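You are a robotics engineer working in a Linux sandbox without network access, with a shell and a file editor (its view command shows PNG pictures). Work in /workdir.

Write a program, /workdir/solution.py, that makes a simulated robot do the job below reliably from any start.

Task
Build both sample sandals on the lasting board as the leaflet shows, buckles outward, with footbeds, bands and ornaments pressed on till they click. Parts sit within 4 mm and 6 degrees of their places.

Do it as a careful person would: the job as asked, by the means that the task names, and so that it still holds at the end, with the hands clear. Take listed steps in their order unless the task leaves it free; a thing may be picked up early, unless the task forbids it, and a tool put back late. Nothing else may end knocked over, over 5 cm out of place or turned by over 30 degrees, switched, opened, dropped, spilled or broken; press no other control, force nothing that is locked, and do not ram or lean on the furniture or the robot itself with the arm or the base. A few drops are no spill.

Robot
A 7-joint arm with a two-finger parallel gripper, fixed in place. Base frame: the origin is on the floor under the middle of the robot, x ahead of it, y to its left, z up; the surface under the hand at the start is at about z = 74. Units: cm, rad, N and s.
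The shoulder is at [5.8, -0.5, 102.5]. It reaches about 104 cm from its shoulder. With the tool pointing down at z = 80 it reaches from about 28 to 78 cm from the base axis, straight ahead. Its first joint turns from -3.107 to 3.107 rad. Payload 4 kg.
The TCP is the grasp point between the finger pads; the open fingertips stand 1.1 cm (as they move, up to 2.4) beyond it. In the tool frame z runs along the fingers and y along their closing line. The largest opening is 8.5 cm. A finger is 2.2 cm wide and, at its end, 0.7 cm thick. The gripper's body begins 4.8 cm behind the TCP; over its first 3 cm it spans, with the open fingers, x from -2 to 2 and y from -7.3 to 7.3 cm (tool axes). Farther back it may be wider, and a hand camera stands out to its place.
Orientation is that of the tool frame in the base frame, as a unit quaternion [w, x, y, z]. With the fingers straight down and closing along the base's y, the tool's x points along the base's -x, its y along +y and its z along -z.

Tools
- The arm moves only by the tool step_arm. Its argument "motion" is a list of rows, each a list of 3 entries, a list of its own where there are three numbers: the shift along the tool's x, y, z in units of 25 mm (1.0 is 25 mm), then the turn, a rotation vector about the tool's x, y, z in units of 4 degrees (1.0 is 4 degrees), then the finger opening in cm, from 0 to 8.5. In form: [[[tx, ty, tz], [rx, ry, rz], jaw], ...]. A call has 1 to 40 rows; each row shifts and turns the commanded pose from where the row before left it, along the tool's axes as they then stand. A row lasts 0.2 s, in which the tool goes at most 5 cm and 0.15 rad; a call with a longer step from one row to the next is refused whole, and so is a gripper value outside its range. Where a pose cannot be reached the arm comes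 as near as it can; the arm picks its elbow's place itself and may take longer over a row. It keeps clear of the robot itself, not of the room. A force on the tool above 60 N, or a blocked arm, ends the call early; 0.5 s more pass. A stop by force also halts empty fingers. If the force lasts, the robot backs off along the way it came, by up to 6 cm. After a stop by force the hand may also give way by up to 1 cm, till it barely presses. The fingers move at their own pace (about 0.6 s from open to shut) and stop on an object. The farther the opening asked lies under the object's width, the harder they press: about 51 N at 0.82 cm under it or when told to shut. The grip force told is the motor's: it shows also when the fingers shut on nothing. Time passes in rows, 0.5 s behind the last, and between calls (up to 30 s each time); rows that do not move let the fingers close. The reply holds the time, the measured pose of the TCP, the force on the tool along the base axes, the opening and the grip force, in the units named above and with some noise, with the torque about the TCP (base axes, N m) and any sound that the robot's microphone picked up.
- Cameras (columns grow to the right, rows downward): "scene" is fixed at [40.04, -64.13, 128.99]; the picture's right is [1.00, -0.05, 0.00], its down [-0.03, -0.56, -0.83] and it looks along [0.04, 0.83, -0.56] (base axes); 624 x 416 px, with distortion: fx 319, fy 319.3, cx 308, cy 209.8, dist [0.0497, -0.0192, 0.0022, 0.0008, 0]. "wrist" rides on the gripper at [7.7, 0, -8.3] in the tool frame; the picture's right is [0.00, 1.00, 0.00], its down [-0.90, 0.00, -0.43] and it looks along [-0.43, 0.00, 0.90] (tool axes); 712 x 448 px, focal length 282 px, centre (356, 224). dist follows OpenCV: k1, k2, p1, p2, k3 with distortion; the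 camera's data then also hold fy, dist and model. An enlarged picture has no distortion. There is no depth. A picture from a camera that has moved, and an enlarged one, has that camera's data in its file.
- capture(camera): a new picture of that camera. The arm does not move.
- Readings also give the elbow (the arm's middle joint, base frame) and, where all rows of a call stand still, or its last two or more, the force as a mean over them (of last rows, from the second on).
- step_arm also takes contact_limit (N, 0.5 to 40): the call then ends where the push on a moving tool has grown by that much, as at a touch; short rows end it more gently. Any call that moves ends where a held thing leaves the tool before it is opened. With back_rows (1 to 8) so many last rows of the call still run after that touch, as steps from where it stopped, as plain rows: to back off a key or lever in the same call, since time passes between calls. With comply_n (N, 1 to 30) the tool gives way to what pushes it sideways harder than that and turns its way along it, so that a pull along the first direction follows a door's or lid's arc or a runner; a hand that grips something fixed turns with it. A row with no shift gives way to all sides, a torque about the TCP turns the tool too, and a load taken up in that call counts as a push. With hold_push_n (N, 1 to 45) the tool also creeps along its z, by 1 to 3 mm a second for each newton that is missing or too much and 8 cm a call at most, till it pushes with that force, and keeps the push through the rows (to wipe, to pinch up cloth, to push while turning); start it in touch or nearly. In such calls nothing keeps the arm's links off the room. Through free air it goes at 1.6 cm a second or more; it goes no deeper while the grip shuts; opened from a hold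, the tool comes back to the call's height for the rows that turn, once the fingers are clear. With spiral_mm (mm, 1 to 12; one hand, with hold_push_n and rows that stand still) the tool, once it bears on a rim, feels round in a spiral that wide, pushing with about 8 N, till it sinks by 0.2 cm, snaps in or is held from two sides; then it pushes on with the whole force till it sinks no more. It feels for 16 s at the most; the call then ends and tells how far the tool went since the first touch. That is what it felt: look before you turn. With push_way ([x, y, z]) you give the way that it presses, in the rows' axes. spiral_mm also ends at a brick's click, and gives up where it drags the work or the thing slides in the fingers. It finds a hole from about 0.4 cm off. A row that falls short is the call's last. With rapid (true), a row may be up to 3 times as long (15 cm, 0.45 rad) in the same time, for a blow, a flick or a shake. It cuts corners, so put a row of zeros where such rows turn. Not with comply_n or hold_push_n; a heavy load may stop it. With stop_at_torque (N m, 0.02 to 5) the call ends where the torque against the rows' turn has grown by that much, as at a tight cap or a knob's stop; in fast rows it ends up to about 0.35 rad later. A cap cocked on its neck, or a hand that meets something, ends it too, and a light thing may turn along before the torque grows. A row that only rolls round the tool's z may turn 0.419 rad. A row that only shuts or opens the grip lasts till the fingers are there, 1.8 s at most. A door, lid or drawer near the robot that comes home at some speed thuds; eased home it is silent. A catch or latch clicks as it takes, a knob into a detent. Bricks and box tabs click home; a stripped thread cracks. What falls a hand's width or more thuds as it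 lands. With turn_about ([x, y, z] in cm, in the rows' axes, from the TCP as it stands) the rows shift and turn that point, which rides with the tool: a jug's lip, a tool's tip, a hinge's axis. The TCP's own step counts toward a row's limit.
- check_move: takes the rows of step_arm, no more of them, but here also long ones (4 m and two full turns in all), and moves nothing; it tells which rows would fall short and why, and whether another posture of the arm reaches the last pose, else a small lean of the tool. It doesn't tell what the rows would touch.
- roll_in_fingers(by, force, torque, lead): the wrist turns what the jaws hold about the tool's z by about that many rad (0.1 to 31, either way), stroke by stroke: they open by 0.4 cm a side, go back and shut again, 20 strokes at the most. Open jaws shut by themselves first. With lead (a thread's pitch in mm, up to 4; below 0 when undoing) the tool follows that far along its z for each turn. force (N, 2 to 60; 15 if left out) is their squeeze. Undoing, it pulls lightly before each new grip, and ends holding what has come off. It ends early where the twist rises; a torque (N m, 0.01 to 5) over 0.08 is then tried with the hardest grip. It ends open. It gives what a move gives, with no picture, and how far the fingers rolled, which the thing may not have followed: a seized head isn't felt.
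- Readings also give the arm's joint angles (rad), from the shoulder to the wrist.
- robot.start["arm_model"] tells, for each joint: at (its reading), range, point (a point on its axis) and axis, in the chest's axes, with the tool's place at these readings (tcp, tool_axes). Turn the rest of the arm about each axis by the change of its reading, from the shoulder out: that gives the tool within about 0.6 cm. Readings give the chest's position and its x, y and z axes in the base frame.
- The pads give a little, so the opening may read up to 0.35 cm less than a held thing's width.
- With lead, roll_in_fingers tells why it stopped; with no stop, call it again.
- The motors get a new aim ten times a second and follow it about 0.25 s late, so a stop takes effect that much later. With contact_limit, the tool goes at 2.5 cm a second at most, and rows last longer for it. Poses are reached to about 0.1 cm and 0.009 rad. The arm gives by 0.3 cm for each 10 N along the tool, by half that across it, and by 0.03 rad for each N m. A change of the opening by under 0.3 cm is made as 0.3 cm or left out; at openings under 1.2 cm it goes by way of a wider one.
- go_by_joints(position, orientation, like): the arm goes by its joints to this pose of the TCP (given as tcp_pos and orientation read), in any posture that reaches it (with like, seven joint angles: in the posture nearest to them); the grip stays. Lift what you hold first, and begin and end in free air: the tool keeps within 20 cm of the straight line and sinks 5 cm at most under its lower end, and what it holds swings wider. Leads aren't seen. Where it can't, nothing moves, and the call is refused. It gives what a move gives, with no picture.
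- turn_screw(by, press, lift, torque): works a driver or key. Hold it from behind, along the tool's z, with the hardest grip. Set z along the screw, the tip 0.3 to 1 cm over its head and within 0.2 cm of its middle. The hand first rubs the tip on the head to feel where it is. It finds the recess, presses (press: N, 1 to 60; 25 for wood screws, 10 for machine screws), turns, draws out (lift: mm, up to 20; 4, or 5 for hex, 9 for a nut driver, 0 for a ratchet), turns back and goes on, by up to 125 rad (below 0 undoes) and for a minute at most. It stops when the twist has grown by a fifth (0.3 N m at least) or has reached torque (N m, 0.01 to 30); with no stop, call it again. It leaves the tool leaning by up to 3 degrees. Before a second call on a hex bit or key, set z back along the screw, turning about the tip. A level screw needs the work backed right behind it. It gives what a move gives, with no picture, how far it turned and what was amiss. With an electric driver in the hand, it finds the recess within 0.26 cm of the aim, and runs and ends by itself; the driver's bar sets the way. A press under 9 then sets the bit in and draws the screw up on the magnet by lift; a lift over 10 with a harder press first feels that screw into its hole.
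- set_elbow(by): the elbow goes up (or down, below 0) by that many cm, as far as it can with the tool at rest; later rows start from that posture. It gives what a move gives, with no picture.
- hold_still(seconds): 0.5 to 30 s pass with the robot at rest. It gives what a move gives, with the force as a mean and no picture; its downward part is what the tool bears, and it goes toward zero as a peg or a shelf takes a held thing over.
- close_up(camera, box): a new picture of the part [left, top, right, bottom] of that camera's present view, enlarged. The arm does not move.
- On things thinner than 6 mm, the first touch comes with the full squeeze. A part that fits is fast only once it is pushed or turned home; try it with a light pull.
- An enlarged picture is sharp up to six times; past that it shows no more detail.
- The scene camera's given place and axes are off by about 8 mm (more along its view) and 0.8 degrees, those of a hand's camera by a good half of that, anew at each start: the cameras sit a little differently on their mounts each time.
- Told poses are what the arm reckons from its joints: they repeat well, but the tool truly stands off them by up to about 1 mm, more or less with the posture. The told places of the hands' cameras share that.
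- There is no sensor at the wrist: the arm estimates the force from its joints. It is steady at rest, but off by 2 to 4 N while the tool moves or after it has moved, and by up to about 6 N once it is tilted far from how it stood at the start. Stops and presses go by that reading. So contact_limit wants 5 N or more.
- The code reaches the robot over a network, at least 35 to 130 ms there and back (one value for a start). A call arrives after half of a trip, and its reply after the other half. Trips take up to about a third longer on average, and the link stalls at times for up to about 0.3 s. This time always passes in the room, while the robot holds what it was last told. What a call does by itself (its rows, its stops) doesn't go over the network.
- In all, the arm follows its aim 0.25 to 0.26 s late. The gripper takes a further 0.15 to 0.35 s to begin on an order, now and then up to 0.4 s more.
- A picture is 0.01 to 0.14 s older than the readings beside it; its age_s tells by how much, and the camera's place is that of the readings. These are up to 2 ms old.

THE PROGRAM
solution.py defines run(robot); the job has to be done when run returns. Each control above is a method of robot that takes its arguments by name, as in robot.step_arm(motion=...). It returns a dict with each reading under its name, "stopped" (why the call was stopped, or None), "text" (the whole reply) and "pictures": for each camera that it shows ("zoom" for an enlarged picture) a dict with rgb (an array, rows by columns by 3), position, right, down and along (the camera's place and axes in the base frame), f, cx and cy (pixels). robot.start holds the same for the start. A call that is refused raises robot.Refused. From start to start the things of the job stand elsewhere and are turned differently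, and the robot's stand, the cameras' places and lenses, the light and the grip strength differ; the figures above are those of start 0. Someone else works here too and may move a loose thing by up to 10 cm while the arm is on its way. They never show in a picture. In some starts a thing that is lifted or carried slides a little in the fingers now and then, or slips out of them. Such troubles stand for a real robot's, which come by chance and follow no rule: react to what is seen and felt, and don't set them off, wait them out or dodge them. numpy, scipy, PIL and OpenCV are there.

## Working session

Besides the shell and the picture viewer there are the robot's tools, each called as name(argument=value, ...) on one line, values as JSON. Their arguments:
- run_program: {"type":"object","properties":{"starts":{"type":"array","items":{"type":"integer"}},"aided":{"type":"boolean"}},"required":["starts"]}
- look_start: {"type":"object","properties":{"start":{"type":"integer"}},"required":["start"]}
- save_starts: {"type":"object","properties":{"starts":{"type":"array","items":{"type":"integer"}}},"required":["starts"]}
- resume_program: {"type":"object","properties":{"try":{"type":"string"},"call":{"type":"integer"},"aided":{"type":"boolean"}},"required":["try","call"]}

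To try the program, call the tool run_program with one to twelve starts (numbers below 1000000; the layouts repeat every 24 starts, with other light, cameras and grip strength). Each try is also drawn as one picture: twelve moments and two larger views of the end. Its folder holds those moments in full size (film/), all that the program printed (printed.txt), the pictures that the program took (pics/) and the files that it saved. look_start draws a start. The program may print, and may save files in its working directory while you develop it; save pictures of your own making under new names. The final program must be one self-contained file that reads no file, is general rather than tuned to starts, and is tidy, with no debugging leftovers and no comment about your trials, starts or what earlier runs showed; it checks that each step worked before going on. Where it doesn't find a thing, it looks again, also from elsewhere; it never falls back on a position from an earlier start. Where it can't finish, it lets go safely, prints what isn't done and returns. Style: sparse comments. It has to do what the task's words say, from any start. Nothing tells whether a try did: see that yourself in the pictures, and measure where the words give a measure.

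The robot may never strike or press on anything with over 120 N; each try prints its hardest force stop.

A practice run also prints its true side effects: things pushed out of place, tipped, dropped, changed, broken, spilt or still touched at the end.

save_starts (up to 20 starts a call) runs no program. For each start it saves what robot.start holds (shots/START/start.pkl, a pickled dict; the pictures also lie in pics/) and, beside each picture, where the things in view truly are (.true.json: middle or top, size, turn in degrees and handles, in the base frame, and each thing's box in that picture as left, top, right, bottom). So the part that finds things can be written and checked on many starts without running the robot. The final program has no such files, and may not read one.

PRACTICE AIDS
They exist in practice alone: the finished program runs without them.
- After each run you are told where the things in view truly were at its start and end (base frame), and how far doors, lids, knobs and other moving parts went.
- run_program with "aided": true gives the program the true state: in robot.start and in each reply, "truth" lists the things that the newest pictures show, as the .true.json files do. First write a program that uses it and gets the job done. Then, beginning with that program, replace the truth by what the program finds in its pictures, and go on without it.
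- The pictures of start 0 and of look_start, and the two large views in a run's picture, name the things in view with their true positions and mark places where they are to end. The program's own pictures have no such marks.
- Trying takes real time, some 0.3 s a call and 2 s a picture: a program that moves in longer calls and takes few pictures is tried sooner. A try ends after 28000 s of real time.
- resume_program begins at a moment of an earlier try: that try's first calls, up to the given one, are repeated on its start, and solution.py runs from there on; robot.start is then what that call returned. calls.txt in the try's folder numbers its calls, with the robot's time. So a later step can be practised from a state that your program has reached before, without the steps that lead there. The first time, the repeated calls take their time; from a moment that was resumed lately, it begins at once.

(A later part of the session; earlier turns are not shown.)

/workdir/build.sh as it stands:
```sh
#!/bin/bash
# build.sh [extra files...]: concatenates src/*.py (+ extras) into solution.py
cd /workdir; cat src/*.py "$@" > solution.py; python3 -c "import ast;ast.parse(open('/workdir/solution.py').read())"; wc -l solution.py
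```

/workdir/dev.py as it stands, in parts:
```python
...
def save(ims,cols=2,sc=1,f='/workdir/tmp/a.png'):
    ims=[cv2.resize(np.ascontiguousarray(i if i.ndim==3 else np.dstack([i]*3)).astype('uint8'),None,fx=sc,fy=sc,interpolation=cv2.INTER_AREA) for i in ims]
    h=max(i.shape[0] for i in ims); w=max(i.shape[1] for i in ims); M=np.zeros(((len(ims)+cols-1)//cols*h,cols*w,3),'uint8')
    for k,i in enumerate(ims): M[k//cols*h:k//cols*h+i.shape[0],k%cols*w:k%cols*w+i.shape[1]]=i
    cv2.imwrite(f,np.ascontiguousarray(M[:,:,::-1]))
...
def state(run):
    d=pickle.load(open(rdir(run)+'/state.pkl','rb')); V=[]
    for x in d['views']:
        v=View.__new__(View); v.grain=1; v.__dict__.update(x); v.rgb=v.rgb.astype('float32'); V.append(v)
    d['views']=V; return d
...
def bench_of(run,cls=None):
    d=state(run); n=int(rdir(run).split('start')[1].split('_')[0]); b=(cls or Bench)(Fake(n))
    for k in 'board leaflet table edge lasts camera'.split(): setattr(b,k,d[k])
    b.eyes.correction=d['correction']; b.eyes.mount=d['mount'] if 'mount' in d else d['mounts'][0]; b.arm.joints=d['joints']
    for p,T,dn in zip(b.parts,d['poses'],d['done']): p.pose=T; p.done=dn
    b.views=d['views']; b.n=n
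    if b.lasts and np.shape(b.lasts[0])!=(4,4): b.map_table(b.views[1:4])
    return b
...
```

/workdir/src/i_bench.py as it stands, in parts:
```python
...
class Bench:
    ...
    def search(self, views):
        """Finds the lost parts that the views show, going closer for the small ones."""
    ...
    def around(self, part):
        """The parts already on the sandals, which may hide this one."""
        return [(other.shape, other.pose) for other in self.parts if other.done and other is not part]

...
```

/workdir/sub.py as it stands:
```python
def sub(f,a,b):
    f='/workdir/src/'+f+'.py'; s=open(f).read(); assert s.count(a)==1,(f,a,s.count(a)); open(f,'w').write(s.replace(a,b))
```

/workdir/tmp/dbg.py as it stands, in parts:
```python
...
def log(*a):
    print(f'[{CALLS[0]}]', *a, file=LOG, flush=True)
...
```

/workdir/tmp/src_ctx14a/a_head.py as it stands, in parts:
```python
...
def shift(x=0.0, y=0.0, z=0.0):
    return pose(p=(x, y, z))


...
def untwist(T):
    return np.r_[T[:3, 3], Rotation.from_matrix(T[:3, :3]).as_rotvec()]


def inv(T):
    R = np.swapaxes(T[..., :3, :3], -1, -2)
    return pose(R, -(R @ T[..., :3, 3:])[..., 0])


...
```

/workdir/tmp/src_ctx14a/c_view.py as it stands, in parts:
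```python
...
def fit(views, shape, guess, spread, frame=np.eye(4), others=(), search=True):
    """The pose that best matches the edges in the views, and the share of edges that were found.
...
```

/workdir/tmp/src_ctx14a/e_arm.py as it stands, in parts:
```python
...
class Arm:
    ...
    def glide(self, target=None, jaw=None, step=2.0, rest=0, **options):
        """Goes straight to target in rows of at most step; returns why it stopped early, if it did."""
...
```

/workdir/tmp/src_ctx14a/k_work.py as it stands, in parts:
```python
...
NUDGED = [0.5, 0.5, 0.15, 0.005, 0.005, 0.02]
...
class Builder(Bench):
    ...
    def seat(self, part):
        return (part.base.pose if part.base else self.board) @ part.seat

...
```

```bash
cd /workdir && awk '/^\[43[0-9]\]|^\[44[0-9]\]|^\[39[0-9]\]|^\[40[0-9]\]/' runs/066_start555/log.txt | grep -v "swing" | sed 's/joints allow.*//' | cut -c1-190; cat > tmp/h1.py <<'E'
exec(open('dev.py').read())
run='066_start555'
b=bench_of(run,Builder); P={p.name:p for p in b.parts}
for v in b.views:
    if v.call<200: continue
    out=[]
    for side in ('left','right'):
        p=P[side+' footbed']; seat=b.board@p.base.base.seat@p.base.seat@p.seat
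        try:
            board,sb=fit([v],b.board_shape,b.board,NUDGED,others=b.around(None))
            T,s=fit([v],p.shape,board@inv(b.board)@seat,[.3,.3,.3,.02,.03,.03],others=b.around(p))
            t=untwist(inv(board@inv(b.board)@seat)@T); out.append(f'{side} {t[:3].round(2)} {np.degrees(t[3:]).round(1)} {s:.2f} {sb:.2f}')
        except Trouble: out.append(side+' -')
    if any('[' in o for o in out): print(v.call,*out)
E
python3 tmp/h1.py
```

```text
[390]     step_arm 4  [22.76, -58.28, 92.27] F [0.0, 0.3, -0.7] gap 3.76 0.0  
[391] view 78
[391] inspect [0.02 0.02 0.02 | 0.0 -0.0 -120.0] 0.95
[391] miss 0.03 0.02 True
[391] CHECKPOINT left concho
[391] advance right concho (48.55,-39.53,74.00 y90.1 t0.0) direct 0.0 here 0.0 final 0.0
[391] pick [0.   0.   2.58] width 2.4 lean -0.0
[392]     step_arm 3  [22.75, -58.3, 92.3] F [-0.3, 0.3, -0.2] gap 3.76 0.1  mean force: [-0.2, 0.35, -0.24] 
[394] view 79
[394] sight (48.55,-39.53,74.00 y90.1 t0.0) (48.55,-39.49,74.00 y90.4 t0.0) 0.82
[395]     step_arm 1  [48.56, -39.54, 82.05] F [0.7, 0.0, 1.4] gap 3.76 0.1  
[396]     step_arm 14 {'contact_limit': 6} [48.56, -39.46, 76.52] F [1.0, -0.7, 0.7] gap 3.76 0.0  
[397]     step_arm 3  [48.57, -39.47, 76.65] F [0.9, -0.5, 0.3] gap 2.4 40.6  mean force: [0.88, -0.48, 0.21] 
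[398]     step_arm 5  [48.54, -39.44, 83.15] F [-0.4, 0.0, -3.2] gap 2.4 39.4  
[398] hover [-3.   0.  -3.6]
[400] view 80
[400] in hand 0 [-0.04 0.03 0.05 | -0.0 0.0 -0.0] 0.96
[400] base (33.34,-58.14,77.85 y179.7 t0.2) [-0.01 0.02 -0.05 | -0.0 -0.0 -0.0] 0.9
[401]     step_arm 2  [33.43, -58.15, 89.48] F [-0.9, 0.8, -0.5] gap 2.4 40.2  
[402]     step_arm 7 {'contact_limit': 6} [33.37, -58.19, 86.99] F [0.1, 2.1, 0.2] gap 2.4 39.7  
[403]     step_arm 2  [33.38, -58.19, 86.99] F [0.1, 2.1, 0.2] gap 2.4 40.4  mean force: [0.17, 2.11, 0.25] 
[404]     step_arm 9 {'contact_limit': 6} [33.39, -58.16, 86.19] F [-0.2, 0.6, -4.6] gap 2.4 39.9 stopped in row 9: the force on the tool changed by as much as was asked; the commanded pose 
[404] touched [0.01 0.01 0.25]
[405]     step_arm 3  [33.39, -58.16, 86.31] F [-0.6, -0.1, -3.2] gap 3.76 0.1  mean force: [-0.44, 0.22, -3.7] 
[406]     step_arm 4  [33.41, -58.15, 92.76] F [1.4, -1.2, -0.1] gap 3.76 0.0  
[407] view 81
[407] inspect [0.00 0.00 0.00 | -0.0 -0.0 -120.0] 0.51
[407] inspect [-0.01 -0.13 0.01 | 0.0 0.0 -120.0] 0.95
[407] miss 0.13 0.01 True
[407] CHECKPOINT right concho
[407] advance left flower (54.41,-32.73,74.00 y91.7 t0.0) direct 0.0 here 0.0 final 0.0
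[407] pick [0.   0.   2.57] width 2.7 lean -0.0
[408]     step_arm 3  [33.38, -58.14, 92.81] F [1.6, -1.2, 0.5] gap 4.08 0.1  mean force: [1.6, -1.32, 0.5] 
[431] view 86
[431] sight (2.03,-40.52,74.00 y119.5 t0.0) (2.01,-40.58,74.00 y119.5 t0.0) 1.0
[432]     step_arm 1  [2.1, -40.6, 82.07] F [-1.1, -1.3, 0.0] gap 4.08 0.0  
[433]     step_arm 14 {'contact_limit': 6} [2.04, -40.6, 76.62] F [0.3, 0.8, 1.2] gap 4.08 0.1  
[434]     step_arm 3  [2.04, -40.59, 76.62] F [0.4, 0.8, 1.2] gap 2.6 35.4  mean force: [0.39, 0.79, 1.16] 
[435]     step_arm 5  [2.06, -40.58, 83.12] F [-1.9, 0.2, -0.8] gap 2.6 34.7  
[435] hover [-3.   0.  -3.6]
[438] view 87
[438] in hand 0 [-0.02 0.04 0.07 | 0.0 -0.0 0.0] 0.93
[438] base (33.02,-50.28,77.85 y179.8 t0.1) [-0.22 -0.01 0.05 | 0.0 0.0 -0.1] 0.92
[439]     step_arm 2  [33.09, -50.56, 87.55] F [0.5, 0.4, -0.9] gap 2.6 35.3  
[440]     step_arm 7 {'contact_limit': 6} [33.12, -50.55, 85.03] F [-1.7, -0.5, 0.3] gap 2.6 35.0  
[441] view 88
[441] in hand 0 [0.02 0.00 -0.04 | 0.1 0.2 -0.0] 0.94
[442]     step_arm 2  [33.12, -50.55, 85.06] F [-1.7, -0.4, 0.4] gap 2.6 35.4  mean force: [-1.65, -0.46, 0.32] 
[443]     step_arm 9 {'contact_limit': 6} [33.11, -50.5, 84.38] F [-1.1, -0.4, 0.7] gap 2.6 35.5 stopped in row 8: the force on the tool changed by as much as was asked; the commanded pose n
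[444]     step_arm 4 {'contact_limit': 6} [33.14, -50.49, 84.08] F [-2.2, 1.1, 4.3] gap 2.6 35.2  
[444] touched [0.06 0.04 0.04]
[445]     step_arm 3  [33.12, -50.46, 83.97] F [-3.6, 4.5, 10.7] gap 2.6 35.0  
[446]     step_arm 1  [33.13, -50.46, 83.99] F [-2.0, 1.5, 1.3] gap 2.6 35.1  
[446] pressed [ 0.05  0.07 -0.05]
[447]     step_arm 3  [33.15, -50.47, 83.98] F [-0.5, -0.7, 0.0] gap 4.08 0.0  mean force: [-0.76, -0.23, 0.27] 
[448]     step_arm 4  [33.15, -50.51, 90.44] F [0.2, -2.4, -1.4] gap 4.08 0.2  
[449] view 89
[449] inspect [0.05 -0.09 0.01 | 0.1 -0.2 179.9] 0.99
[449] miss 0.11 0.01 True
[449] CHECKPOINT right flower
202 left - right [-0.03  0.08 -0.04] [-0.1 -0.1 -0.1] 0.52 0.98
212 left [-0.   -0.03  0.01] [0. 0. 0.] 0.06 0.45 right [0.02 0.01 0.03] [ 0.1  0.2 -0.2] 0.19 0.45
214 left [0.16 0.01 0.07] [-0.1  0.1  0.5] 0.28 0.31 right [-0.01 -0.03  0.06] [ 0.1 -0.   0.1] 0.25 0.31
225 left [0.13 0.05 0.15] [-0.2  0.2  0.2] 0.98 0.92 right [-0.07 -0.02  0.11] [ 0.1 -0.  -0.2] 1.00 0.92
249 left [0.14 0.04 0.07] [-0.  -0.3  0.5] 0.65 1.00 right [-0.02 -0.01 -0.  ] [-0.1 -0.  -0.1] 0.84 1.00
273 left [0.08 0.07 0.15] [-0.1 -0.4  0.4] 0.78 0.97 right [-0.08  0.02  0.11] [-0.1 -0.3 -0.3] 1.00 0.97
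283 left [0.05 0.06 0.07] [ 0.1 -0.4  0.3] 0.90 1.00 right [ 0.1   0.   -0.02] [ 0.   0.1 -0.1] 1.00 1.00
296 left [0.12 0.04 0.1 ] [ 0.  -0.1  0. ] 0.81 0.88 right [-0.03  0.01 -0.01] [-0.1  0.1 -0.2] 0.94 0.88
306 left [0.08 0.05 0.04] [ 0.  -0.1 -0.1] 0.90 1.00 right -
318 left [0.09 0.05 0.03] [ 0.2  0.1 -0. ] 0.96 0.89 right [-0.1  -0.    0.06] [ 0.1  0.4 -0.1] 0.81 0.89
329 left - right [-0.08  0.04  0.04] [ 0.   0.1 -0.3] 0.87 1.00
339 left [0.08 0.08 0.05] [-0.   0.4 -0.1] 0.98 0.87 right [-0.09 -0.    0.06] [-0.1  0.3 -0.3] 0.95 0.87
362 left [-0.    0.12  0.17] [ 0.1 -0.4  0.2] 0.70 0.85 right [-0.11  0.03  0.16] [-0.1  0.1 -0.2] 0.92 0.85
373 left [ 0.    0.03 -0.01] [-0.  -0.1 -0.1] 0.73 0.84 right [-0.11  0.04  0.13] [ 0.1 -0.1 -0.6] 0.86 0.84
382 left [0.15 0.04 0.1 ] [-0.   0.6  0.3] 0.72 0.81 right [-0.06 -0.    0.07] [-0.1  0.1 -0.4] 0.95 0.81
391 left [0.27 0.08 0.05] [0.2 0.1 0. ] 0.94 1.00 right [-0.01  0.05  0.03] [-0.1  0.  -0.1] 1.00 1.00
400 left [ 0.04  0.02 -0.02] [0.  0.2 0. ] 0.91 0.94 right [0.07 0.01 0.02] [0.  0.2 0.3] 0.67 0.94
407 left - right [0.38 0.01 0.03] [-0.  -0.  -0.4] 0.79 0.95
417 left [0.12 0.07 0.07] [0.  0.6 0. ] 0.95 0.94 right [0.12 0.1  0.01] [-0.1  0.1 -0.2] 0.94 0.94
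428 left [0.18 0.09 0.14] [-0.1  0.7 -0. ] 0.95 1.00 right -
438 left [ 0.08  0.01 -0.03] [ 0.  -0.   0.1] 0.80 1.00 right [0.2  0.01 0.17] [-0.1  0.7 -0.3] 0.87 1.00
449 left - right [0.1  0.08 0.01] [ 0.   0.3 -0.5] 0.86 1.00
452 left [0.11 0.03 0.03] [-0.1  0.2 -0. ] 0.81 1.00 right [0.14 0.07 0.17] [ 0.3  0.1 -0.5] 0.85 1.00
```

```bash
cd /workdir && cat > tmp/cl.py <<'E'
import glob,re,collections,numpy as np
R=collections.defaultdict(list)
for f in sorted(glob.glob('runs/0[56][0-9]_*/log.txt')):
    L=open(f).read().split('\n'); part=None; last=None
    for i,l in enumerate(L):
        m=re.match(r'\[\d+\] advance (left|right) (.*?) \(',l)
        if m: part=m[2]; last=None
        m=re.match(r'\[(\d+)\] (touched|guided|felt|pressed) \[(.*?)\]',l)
        if m:
            F=re.search(r'F \[(.*?)\]',L[i-1]); last=(m[2],float(m[3].split()[2]),float(F[1].split(',')[2]) if F else 0,f.split('/')[1],m[1])
        m=re.match(r'\[\d+\] miss (\S+) (\S+) True',l)
        if m and last: R[part,last[0]].append(last); last=None
for k in sorted(R):
    h=np.array([x[1] for x in R[k]]); print(k,len(h),np.percentile(h,[0,10,50,90,100]).round(2),'n>0.15:',(h>0.15).sum(),'F',np.percentile([x[2] for x in R[k]],[0,10,50,90,100]).round(1))
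print([x for k in R for x in R[k] if x[1]>0.22][:30])
E
python3 tmp/cl.py; grep -n "snap" runs/066_start555/log.txt | sed 's/joints allow.*\]//' | cut -c1-260
```

```text
('buckle band', 'guided') 1 [0.3 0.3 0.3 0.3 0.3] n>0.15: 1 F [3.4 3.4 3.4 3.4 3.4]
('buckle band', 'pressed') 144 [-0.72 -0.26 -0.14 -0.05 -0.01] n>0.15: 0 F [-5.  -0.4  1.6  3.6  6.8]
('concho', 'felt') 6 [-0.11 -0.1  -0.04  0.02  0.02] n>0.15: 0 F [0.  0.  0.4 2.4 2.6]
('concho', 'guided') 38 [-0.09 -0.04  0.02  0.05  0.15] n>0.15: 0 F [-2.6 -0.4  1.2  2.5  4. ]
('concho', 'pressed') 67 [-0.12 -0.06 -0.02  0.01  0.02] n>0.15: 0 F [-2.1  0.2  1.5  3.4  6.1]
('concho', 'touched') 31 [-0.06 -0.03  0.01  0.19  0.25] n>0.15: 6 F [-5.3 -3.2  1.1  4.6  5.6]
('flower', 'felt') 4 [-0.15 -0.15 -0.15 -0.13 -0.13] n>0.15: 0 F [1.1 1.2 1.6 2.3 2.5]
('flower', 'guided') 14 [-0.15 -0.14 -0.11 -0.09 -0.04] n>0.15: 0 F [-0.9 -0.6  1.   2.9  3.8]
('flower', 'pressed') 93 [-0.14 -0.12 -0.09 -0.05  0.  ] n>0.15: 0 F [-1.   0.1  1.5  3.2  4.3]
('flower', 'touched') 31 [-0.17 -0.13 -0.09  0.18  0.29] n>0.15: 8 F [-3.7 -2.6  1.2  3.5  5.4]
('footbed', 'pressed') 147 [-1.01 -0.34  0.06  0.12  0.18] n>0.15: 3 F [-2.5 -0.9  1.   3.3 10.5]
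('instep band', 'guided') 3 [-0.09 -0.09 -0.09 -0.07 -0.06] n>0.15: 0 F [2.  2.3 3.3 3.9 4.1]
('instep band', 'pressed') 142 [-0.53 -0.25 -0.12 -0.06  0.02] n>0.15: 0 F [-3.7 -0.4  1.2  3.5  8.8]
('toe band', 'pressed') 143 [-0.35 -0.3  -0.17 -0.06  0.05] n>0.15: 0 F [-2.7 -0.3  1.2  3.3  4.9]
[('touched', 0.23, -5.3, '056_start510', '409'), ('touched', 0.25, -4.6, '066_start555', '404'), ('touched', 0.29, -3.7, '056_start514', '1431'), ('guided', 0.3, 3.4, '058_start532', '434')]
256:[172]     step_arm 4  [22.68, -59.64, 79.66] F [-0.6, 7.9, 24.8] gap 5.68 41.7   heard: snap
328:[221]     step_arm 4  [33.33, -59.51, 79.65] F [-3.8, 4.3, 22.6] gap 5.68 41.7   heard: snap
381:[256]     step_arm 3  [22.6, -56.84, 80.92] F [-2.2, 6.4, 24.9] gap 4.68 37.4   heard: snap
416:[279]     step_arm 4  [33.33, -56.7, 81.0] F [-3.1, 5.0, 18.9] gap 4.68 35.2   heard: snap
453:[302]     step_arm 3  [22.65, -52.9, 80.82] F [-0.2, 5.1, 16.5] gap 5.76 38.5   heard: snap
490:[325]     step_arm 4  [33.36, -52.82, 80.69] F [-2.6, 3.4, 22.7] gap 5.76 35.7   heard: snap
523:[346]     step_arm 3  [22.99, -50.55, 80.66] F [-1.6, 5.6, 23.8] gap 6.04 38.8   heard: snap
558:[369]     step_arm 4  [33.03, -49.04, 80.68] F [-0.4, 5.0, 22.3] gap 6.08 36.9   heard: snap
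587:[387]     step_arm 4  [22.69, -58.32, 85.88] F [-2.4, 4.4, 7.6] gap 2.36 39.9   heard: snap
614:[404]     step_arm 9 {'contact_limit': 6} [33.39, -58.16, 86.19] F [-0.2, 0.6, -4.6] gap 2.4 39.9 stopped in row 9: the force on the tool changed by as much as was asked; the commanded pose now lies on the row's line, as far along as the tool got  heard: s
647:[424]     step_arm 4  [23.02, -50.5, 83.91] F [-3.1, 2.6, 5.8] gap 2.6 35.3   heard: snap
680:[445]     step_arm 3  [33.12, -50.46, 83.97] F [-3.6, 4.5, 10.7] gap 2.6 35.0   heard: snap
```

```bash
cd /workdir && python3 - <<'E'
from sub import sub
sub('k_work','''        part.clicked, part.presses = arm.clicks > clicks, 0
''','''        part.clicked, part.presses = arm.clicks > clicks, 0
        if part.clicked and arm.tool[2, 3] > home + 0.1:
            # The snap can draw the sandal up to the hand, out of its recess.
            arm.glide(shift(z=-min(arm.tool[2, 3] - home + 0.1, 0.45)) @ arm.aim, step=0.15, rest=1)
            log('lowered', (arm.tool - goal)[:3, 3].round(2))  #DEV
''')
E
f(){ sed 's/joints allow.*\]//; s/mean force: \[[^]]*\]//' | grep -v "swing\|\] view" | cut -c1-170; }
grep -n -B16 -A12 "TROUBLE" runs/066_start1115/log.txt | f; echo; awk '/advance right concho/{f=1} f{print} /advance left flower/{if(f) exit}' runs/066_start1110/log.txt | f | grep -v "step_arm" 
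```

```text
347-[231] sight (39.23,48.97,75.10 y-5.5 t90.0) (39.23,48.97,75.10 y-5.5 t90.0) 0.87
348-[232]     step_arm 1  [39.38, 50.53, 81.92] F [1.8, -1.2, -1.7] gap 6.16 0.1  
349-[233]     step_arm 14 {'contact_limit': 6} [39.39, 50.55, 76.43] F [1.1, -2.2, -0.3] gap 6.16 0.1  
350-[234]     step_arm 3  [39.38, 50.58, 76.47] F [0.9, -2.7, -1.2] gap 4.68 39.1   
351-[235]     step_arm 5  [39.35, 50.61, 82.98] F [-0.1, -1.5, -1.3] gap 4.68 39.2  
352-[235] put down (57.87,44.13,75.10 y45.0 t90.0)
355-[237] in hand 0 [-0.04 -0.02 0.02 | -0.1 0.0 0.6] 0.95
356-[238]     step_arm 2  [56.66, 45.31, 79.44] F [-0.6, -1.3, 0.3] gap 4.68 38.8  
357-[239]     step_arm 7 {'contact_limit': 6} [56.75, 45.34, 78.2] F [0.9, -3.0, 0.5] gap 4.68 38.8 stopped in row 7: the force on the tool changed by as much as was aske
358-[240]     step_arm 3 {'contact_limit': 6} [56.77, 45.34, 78.2] F [-0.4, -1.3, 0.6] gap 4.68 38.2 stopped in row 3: the force on the tool changed by as much as was ask
359:[240] TROUBLE something lies where it was to be put down
360-[241]     step_arm 2  [56.69, 45.25, 81.16] F [0.8, -1.3, -0.7] gap 4.68 38.7  
361-[241] CHECKPOINT right instep band
363-[243]     step_arm 14 {'contact_limit': 6} [39.39, 50.57, 76.47] F [-0.1, -1.4, 1.8] gap 4.68 39.1  
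364-[244]     step_arm 3  [39.39, 50.53, 76.39] F [-0.1, -1.4, 1.2] gap 6.08 0.2   
365-[245]     step_arm 4  [39.36, 50.56, 82.9] F [0.4, -1.4, -1.1] gap 6.08 0.1  
366-[246]     step_arm 3  [39.37, 50.57, 82.91] F [-0.2, -0.8, -0.2] gap 8.48 0.1   

[394] advance right concho (52.24,53.85,74.00 y100.1 t0.0) direct 0.07 here 0.03 final 0.0
[394] pick [ 0.01 -0.05  2.7 ] width 2.4 lean -7.0
[397] sight (52.24,53.85,74.00 y100.1 t0.0) (52.26,53.83,74.00 y100.1 t0.0) 0.98
[401] hover [-3.4 -0.  -3.2]
[402]     go_by_joints 0  [66.9, 28.53, 89.07] F [0.3, -4.2, 0.7] gap 1.44 0.1 the held thing left the tool; the commanded pose is now the measured one stopped: the held 
[402] TROUBLE the arm stopped on its way: the held thing left the tool; the commanded pose is now the measured one
[403] CHECKPOINT right concho
[408] board [-0.04 -0.04 0.00 | 0.0 0.0 0.0] 1.0
[416] fallen (np.float64(-1.0), np.float64(0.26), np.float64(0.49)) (np.float64(-0.07), np.float64(0.24), np.float64(0.36)) (np.float64(1.0), np.float64(0.21), np.float64
[416] study right concho [68.28, 23.5, 83.25] [410, 412, 414, 416] (68.26,23.49,83.97 y90.1 t178.7) 0.26
[416] CHECKPOINT study
[418] identify right concho (63.07,30.01,74.00 y91.1 t0.0) 0.42
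[418] peaks ([63.0, 30.1], 0.86) ([77.7, 17.6], 0.71)
[426] fallen (np.float64(-1.0), np.float64(0.75), np.float64(1.09)) (np.float64(-1.0), np.float64(0.7), np.float64(0.96)) (np.float64(-0.92), np.float64(0.45), np.float64
[426] study right concho [63.11, 30.01, 75.0] [420, 422, 424, 426] (63.05,29.97,74.95 y101.7 t176.2) 0.75
[426] CHECKPOINT study
[426] advance right concho (63.05,29.97,74.95 y101.7 t176.2) direct inf here inf final 0.0
[426] shove (66.28,30.00,76.90 y180.0 t180.0) [-4.5  0.   0. ]
[429] sight (63.05,29.97,74.95 y101.7 t176.2) (63.05,29.88,74.95 y102.0 t176.2) 0.75
[434] CHECKPOINT right concho
[439] board [-0.05 -0.03 0.00 | 0.0 0.0 0.0] 1.0
[447] fallen (np.float64(-0.99), np.float64(0.25), np.float64(0.43)) (np.float64(0.07), np.float64(0.26), np.float64(0.43)) (np.float64(-0.03), np.float64(0.25), np.float
[447] study right concho [68.28, 23.5, 83.25] [441, 443, 445, 447] (68.24,23.44,83.88 y90.7 t171.6) 0.25
[447] CHECKPOINT study
[449] identify right concho (59.66,30.09,74.00 y92.2 t0.0) 0.46
[449] peaks ([77.1, 17.9], 0.74) ([69.1, 19.2], 0.49) ([59.1, 29.9], 0.45) ([57.5, 16.0], 0.19) ([63.1, 18.9], 0.12) ([60.5, 25.0], 0.1)
[457] fallen (np.float64(-0.07), np.float64(0.27), np.float64(0.48)) (np.float64(0.03), np.float64(0.26), np.float64(0.44)) (np.float64(-0.1), np.float64(0.25), np.float6
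[457] study right concho [76.89, 18.72, 75.0] [451, 453, 455, 457] (77.31,17.99,77.16 y122.8 t94.0) 0.27
[457] CHECKPOINT study
[465] fallen (np.float64(0.02), np.float64(0.3), np.float64(0.51)) (np.float64(-0.05), np.float64(0.31), np.float64(0.47)) (np.float64(-0.06), np.float64(0.26), np.float6
[465] study right concho [69.14, 18.55, 75.0] [459, 461, 463, 465] (71.85,19.93,81.71 y-5.0 t88.9) 0.3
[465] CHECKPOINT study
[473] fallen (np.float64(-1.0), np.float64(0.67), np.float64(1.04)) (np.float64(-1.0), np.float64(0.66), np.float64(1.0)) (np.float64(-1.0), np.float64(0.63), np.float64(
[473] study right concho [59.64, 29.97, 75.0] [467, 469, 471, 473] (59.67,30.05,74.95 y106.2 t178.6) 0.67
[473] CHECKPOINT study
[473] advance right concho (59.67,30.05,74.95 y106.2 t178.6) direct inf here 0.0 final 0.0
[473] shove (62.88,30.08,76.84 y180.0 t180.0) [-4.5  0.   0. ]
[476] sight (59.67,30.05,74.95 y106.2 t178.6) (59.69,29.96,74.95 y105.5 t178.6) 0.8
[481] CHECKPOINT right concho
[486] board [-0.04 -0.02 0.00 | 0.0 0.0 0.0] 1.0
[494] fallen (np.float64(-1.0), np.float64(0.26), np.float64(0.47)) (np.float64(1.0), np.float64(0.23), np.float64(0.36)) (np.float64(-0.12), np.float64(0.2), np.float64(
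[494] study right concho [68.28, 23.5, 83.25] [488, 490, 492, 494] (68.27,23.49,83.95 y90.4 t178.7) 0.26
[494] CHECKPOINT study
[496] identify right concho (56.24,30.12,74.00 y100.3 t0.0) 0.43
[496] peaks ([56.3, 30.0], 0.87) ([56.6, 15.2], 0.17) ([55.8, 13.5], 0.14)
[504] fallen (np.float64(-1.0), np.float64(0.72), np.float64(1.06)) (np.float64(-1.0), np.float64(0.71), np.float64(0.98)) (np.float64(-1.0), np.float64(0.61), np.float64
[504] study right concho [56.3, 30.14, 75.0] [498, 500, 502, 504] (56.29,30.11,74.92 y92.2 t177.5) 0.72
[504] CHECKPOINT study
[504] advance right concho (56.29,30.11,74.92 y92.2 t177.5) direct inf here 0.02 final 0.0
[504] pick [ 0.37  1.36 -1.69] width 2.4 lean -44.0
[507] sight (56.29,30.11,74.92 y92.2 t177.5) (56.19,30.10,74.91 y92.6 t177.5) 0.67
[511] put down (47.76,44.24,75.20 y-135.0 t90.0)
[513] in hand 2 [0.27 -0.07 -0.72 | -0.1 3.8 0.2] 0.88
[515] TROUBLE something lies where it was to be put down
[516] CHECKPOINT right concho
[525] board [0.00 -0.09 0.00 | 0.0 0.0 -0.0] 1.0
[527] identify right concho (56.23,29.97,74.00 y93.6 t0.0) 0.69
[529] identify left flower (51.19,48.68,74.00 y118.7 t0.0) 1.0
[529] peaks ([56.3, 30.1], 0.8) ([77.4, 17.5], 0.73) ([51.3, 48.3], 0.13)
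[537] fallen (np.float64(-1.0), np.float64(0.73), np.float64(1.1)) (np.float64(-1.0), np.float64(0.74), np.float64(1.08)) (np.float64(1.0), np.float64(0.6), np.float64(0.
[537] study right concho [56.29, 29.8, 75.0] [531, 533, 535, 537] (56.23,30.00,74.87 y109.2 t176.3) 0.73
[537] CHECKPOINT study
[537] advance right concho (56.23,30.00,74.87 y109.2 t176.3) direct inf here 0.02 final 0.0
[537] pick [ 0.   -0.06 -1.7 ] width 2.4 lean -4.0
[540] sight (56.23,30.00,74.87 y109.2 t176.3) (56.33,29.99,74.87 y109.2 t176.3) 0.87
[544] put down (54.01,33.98,74.76 y-70.8 t176.3)
[546] in hand 2 [0.16 -0.06 -0.30 | 0.0 0.7 -0.1] 0.9
[552] CHECKPOINT right concho
[557] board [0.01 -0.12 0.00 | 0.0 0.0 -0.0] 1.0
[559] identify right concho (54.20,33.77,74.00 y86.1 t0.0) 0.68
[559] peaks ([54.2, 33.8], 0.84) ([51.2, 48.6], 0.22)
[567] fallen (np.float64(-1.0), np.float64(0.68), np.float64(1.05)) (np.float64(-1.0), np.float64(0.65), np.float64(1.04)) (np.float64(-1.0), np.float64(0.71), np.float64
[567] study right concho [54.16, 33.61, 75.0] [561, 563, 565, 567] (54.09,33.78,75.01 y88.5 t176.2) 0.68
[567] CHECKPOINT study
[567] advance right concho (54.09,33.78,75.01 y88.5 t176.2) direct inf here 0.02 final 0.0
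[567] pick [ 0.37 -1.36 -1.69] width 2.4 lean -38.0
[570] sight (54.09,33.78,75.01 y88.5 t176.2) (54.20,33.69,75.01 y87.5 t176.2) 0.8
[574] TROUBLE the fingers missed it
[575] CHECKPOINT right concho
[582] board [-0.06 -0.02 0.00 | 0.0 0.0 0.0] 1.0
[584] identify right concho (54.72,34.85,74.00 y86.0 t0.0) 0.67
[584] peaks ([54.5, 34.9], 0.87) ([54.5, 34.7], 0.87) ([54.7, 34.9], 0.87) ([54.7, 34.7], 0.87) ([51.2, 48.5], 0.13) ([75.9, 26.2], 0.13)
[592] fallen (np.float64(-1.0), np.float64(0.67), np.float64(1.07)) (np.float64(-1.0), np.float64(0.74), np.float64(1.05)) (np.float64(-1.0), np.float64(0.7), np.float64(
[592] study right concho [54.72, 34.81, 75.0] [586, 588, 590, 592] (54.72,34.83,75.02 y46.5 t177.3) 0.67
[592] CHECKPOINT study
[592] advance right concho (54.72,34.83,75.02 y46.5 t177.3) direct inf here 0.02 final 0.0
[592] pick [-0.71 -1.22 -1.69] width 2.4 lean -40.0
[596] sight (54.72,34.83,75.02 y46.5 t177.3) (54.73,34.70,75.02 y46.5 t177.3) 0.83
[600] TROUBLE the fingers missed it
[601] CHECKPOINT right concho
[608] board [-0.06 -0.03 0.00 | 0.0 0.0 0.0] 1.0
[610] identify right concho (55.02,35.48,74.00 y94.8 t0.0) 0.6
[610] peaks ([55.0, 35.4], 0.88) ([51.2, 48.6], 0.16)
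[618] fallen (np.float64(-1.0), np.float64(0.7), np.float64(1.11)) (np.float64(-1.0), np.float64(0.65), np.float64(1.09)) (np.float64(1.0), np.float64(0.57), np.float64(0
[618] study right concho [55.02, 35.44, 75.0] [612, 614, 616, 618] (55.00,35.48,74.82 y-0.0 t178.2) 0.7
[618] CHECKPOINT study
[618] advance right concho (55.00,35.48,74.82 y-0.0 t178.2) direct inf here 0.0 final 0.0
[618] shove (58.11,34.72,76.73 y75.0 t180.0) [-4.3  1.2  0. ]
[621] sight (55.00,35.48,74.82 y-0.0 t178.2) (54.91,35.36,74.82 y-0.5 t178.2) 0.79
[626] CHECKPOINT right concho
[631] board [0.02 -0.11 0.00 | 0.0 0.0 -0.0] 1.0
[633] identify right concho (51.68,36.35,74.00 y90.5 t0.0) 0.67
[633] peaks ([51.9, 36.3], 0.87) ([77.7, 17.7], 0.56) ([70.2, 26.5], 0.16) ([67.2, 26.8], 0.14) ([69.7, 23.7], 0.07) ([69.9, 23.7], 0.07)
[641] fallen (np.float64(-1.0), np.float64(0.79), np.float64(1.13)) (np.float64(-0.99), np.float64(0.77), np.float64(1.05)) (np.float64(-1.0), np.float64(0.73), np.float6
[641] study right concho [51.63, 36.33, 75.0] [635, 637, 639, 641] (51.71,36.36,74.92 y-176.8 t176.1) 0.79
[641] CHECKPOINT study
[641] advance right concho (51.71,36.36,74.92 y-176.8 t176.1) direct inf here 0.02 final 0.0
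[641] pick [ 1.36  0.37 -1.69] width 2.4 lean -39.0
[645] sight (51.71,36.36,74.92 y-176.8 t176.1) (51.77,36.31,74.92 y-176.0 t176.1) 0.75
[649] put down (47.76,44.24,75.20 y-135.0 t90.0)
[652] in hand 12 [0.42 0.01 -0.64 | 0.4 -2.1 -0.3] 0.82
[658] CHECKPOINT right concho
[663] board [-0.06 -0.03 0.00 | 0.0 0.0 -0.0] 1.0
[663] peaks ([48.0, 44.1], 0.28)
[673] fallen (np.float64(-0.02), np.float64(0.71), np.float64(1.1)) (np.float64(0.02), np.float64(0.71), np.float64(0.94)) (np.float64(-0.02), np.float64(0.71), np.float6
[673] study right concho [48.11, 43.9, 75.0] [665, 667, 670, 673] (47.90,44.13,75.07 y-133.1 t91.0) 0.71
[673] CHECKPOINT study
[673] advance right concho (47.90,44.13,75.07 y-133.1 t91.0) direct 3.47 here 1.29 final 0.0
[673] pick [1.41 0.   2.69] width 2.4 lean 49.0
[676] sight (47.90,44.13,75.07 y-133.1 t91.0) (47.81,44.10,75.07 y-133.4 t91.0) 0.68
[680] hover [-4.6  0.  -0.6]
[683] in hand 3 [0.29 -0.05 -0.27 | 0.0 -2.8 -0.0] 0.88
[683] base (68.30,23.50,77.81 y-89.6 t0.2) [0.09 -0.02 -0.02 | 0.0 -0.0 0.1] 0.96
[687] touched [-0.04  0.09  0.15]
[690] inspect [-0.01 0.04 0.02 | 0.0 0.0 -60.0] 0.96
[690] miss 0.04 0.02 True
[690] CHECKPOINT right concho
[690] advance left flower (51.19,48.68,74.00 y118.7 t0.0) direct 0.0 here 0.0 final 0.0
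```

```bash
cd /workdir && cat > tmp/h2.py <<'E'
exec(open('dev.py').read())
d=state('066_start1115'); V=[v for v in d['views'] if 228<v.call<262]
print([v.call for v in V]); save([v.rgb for v in V[:4]],2,0.8)
E
python3 tmp/h2.py; awk '/^\[24[6-9]\]|^\[2[56][0-9]\]/' runs/066_start1115/log.txt | grep -v "swing\|step_arm\|view" | cut -c1-150 | head -20
```

```text
[231, 237, 249, 252, 254, 256, 258, 260]
[252] board [-0.04 -0.05 -0.00 | 0.0 0.0 0.0] 0.97
[254] identify right toe band (50.46,35.08,74.00 y105.2 t0.0) 0.89
[256] identify left buckle band (51.11,41.48,75.00 y-15.0 t90.0) 0.87
[258] identify right concho (45.61,47.03,74.00 y100.3 t0.0) 0.64
[260] identify right instep band (39.19,48.94,75.10 y-6.3 t90.0) 0.97
[260] advance right instep band (39.19,48.94,75.10 y-6.3 t90.0) direct inf here 0.0 final 0.0
[260] pick [1.34 0.   1.6 ] width 4.7 lean -4.0
[264] sight (39.19,48.94,75.10 y-6.3 t90.0) (39.20,48.93,75.10 y-6.1 t90.0) 0.87
[268] put down (50.55,55.32,75.10 y75.0 t90.0)
```

View /workdir/tmp/a.png

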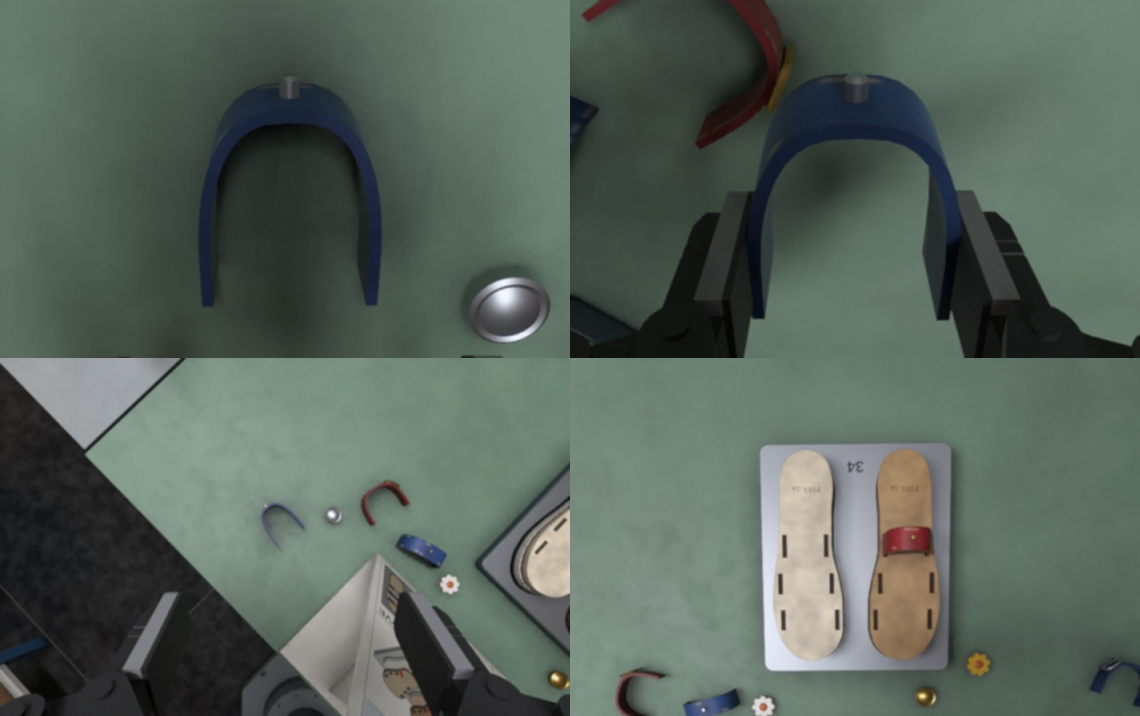

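```bash
cd /workdir && ./build.sh tmp/dbg.py
```

```text
2446 solution.py
```

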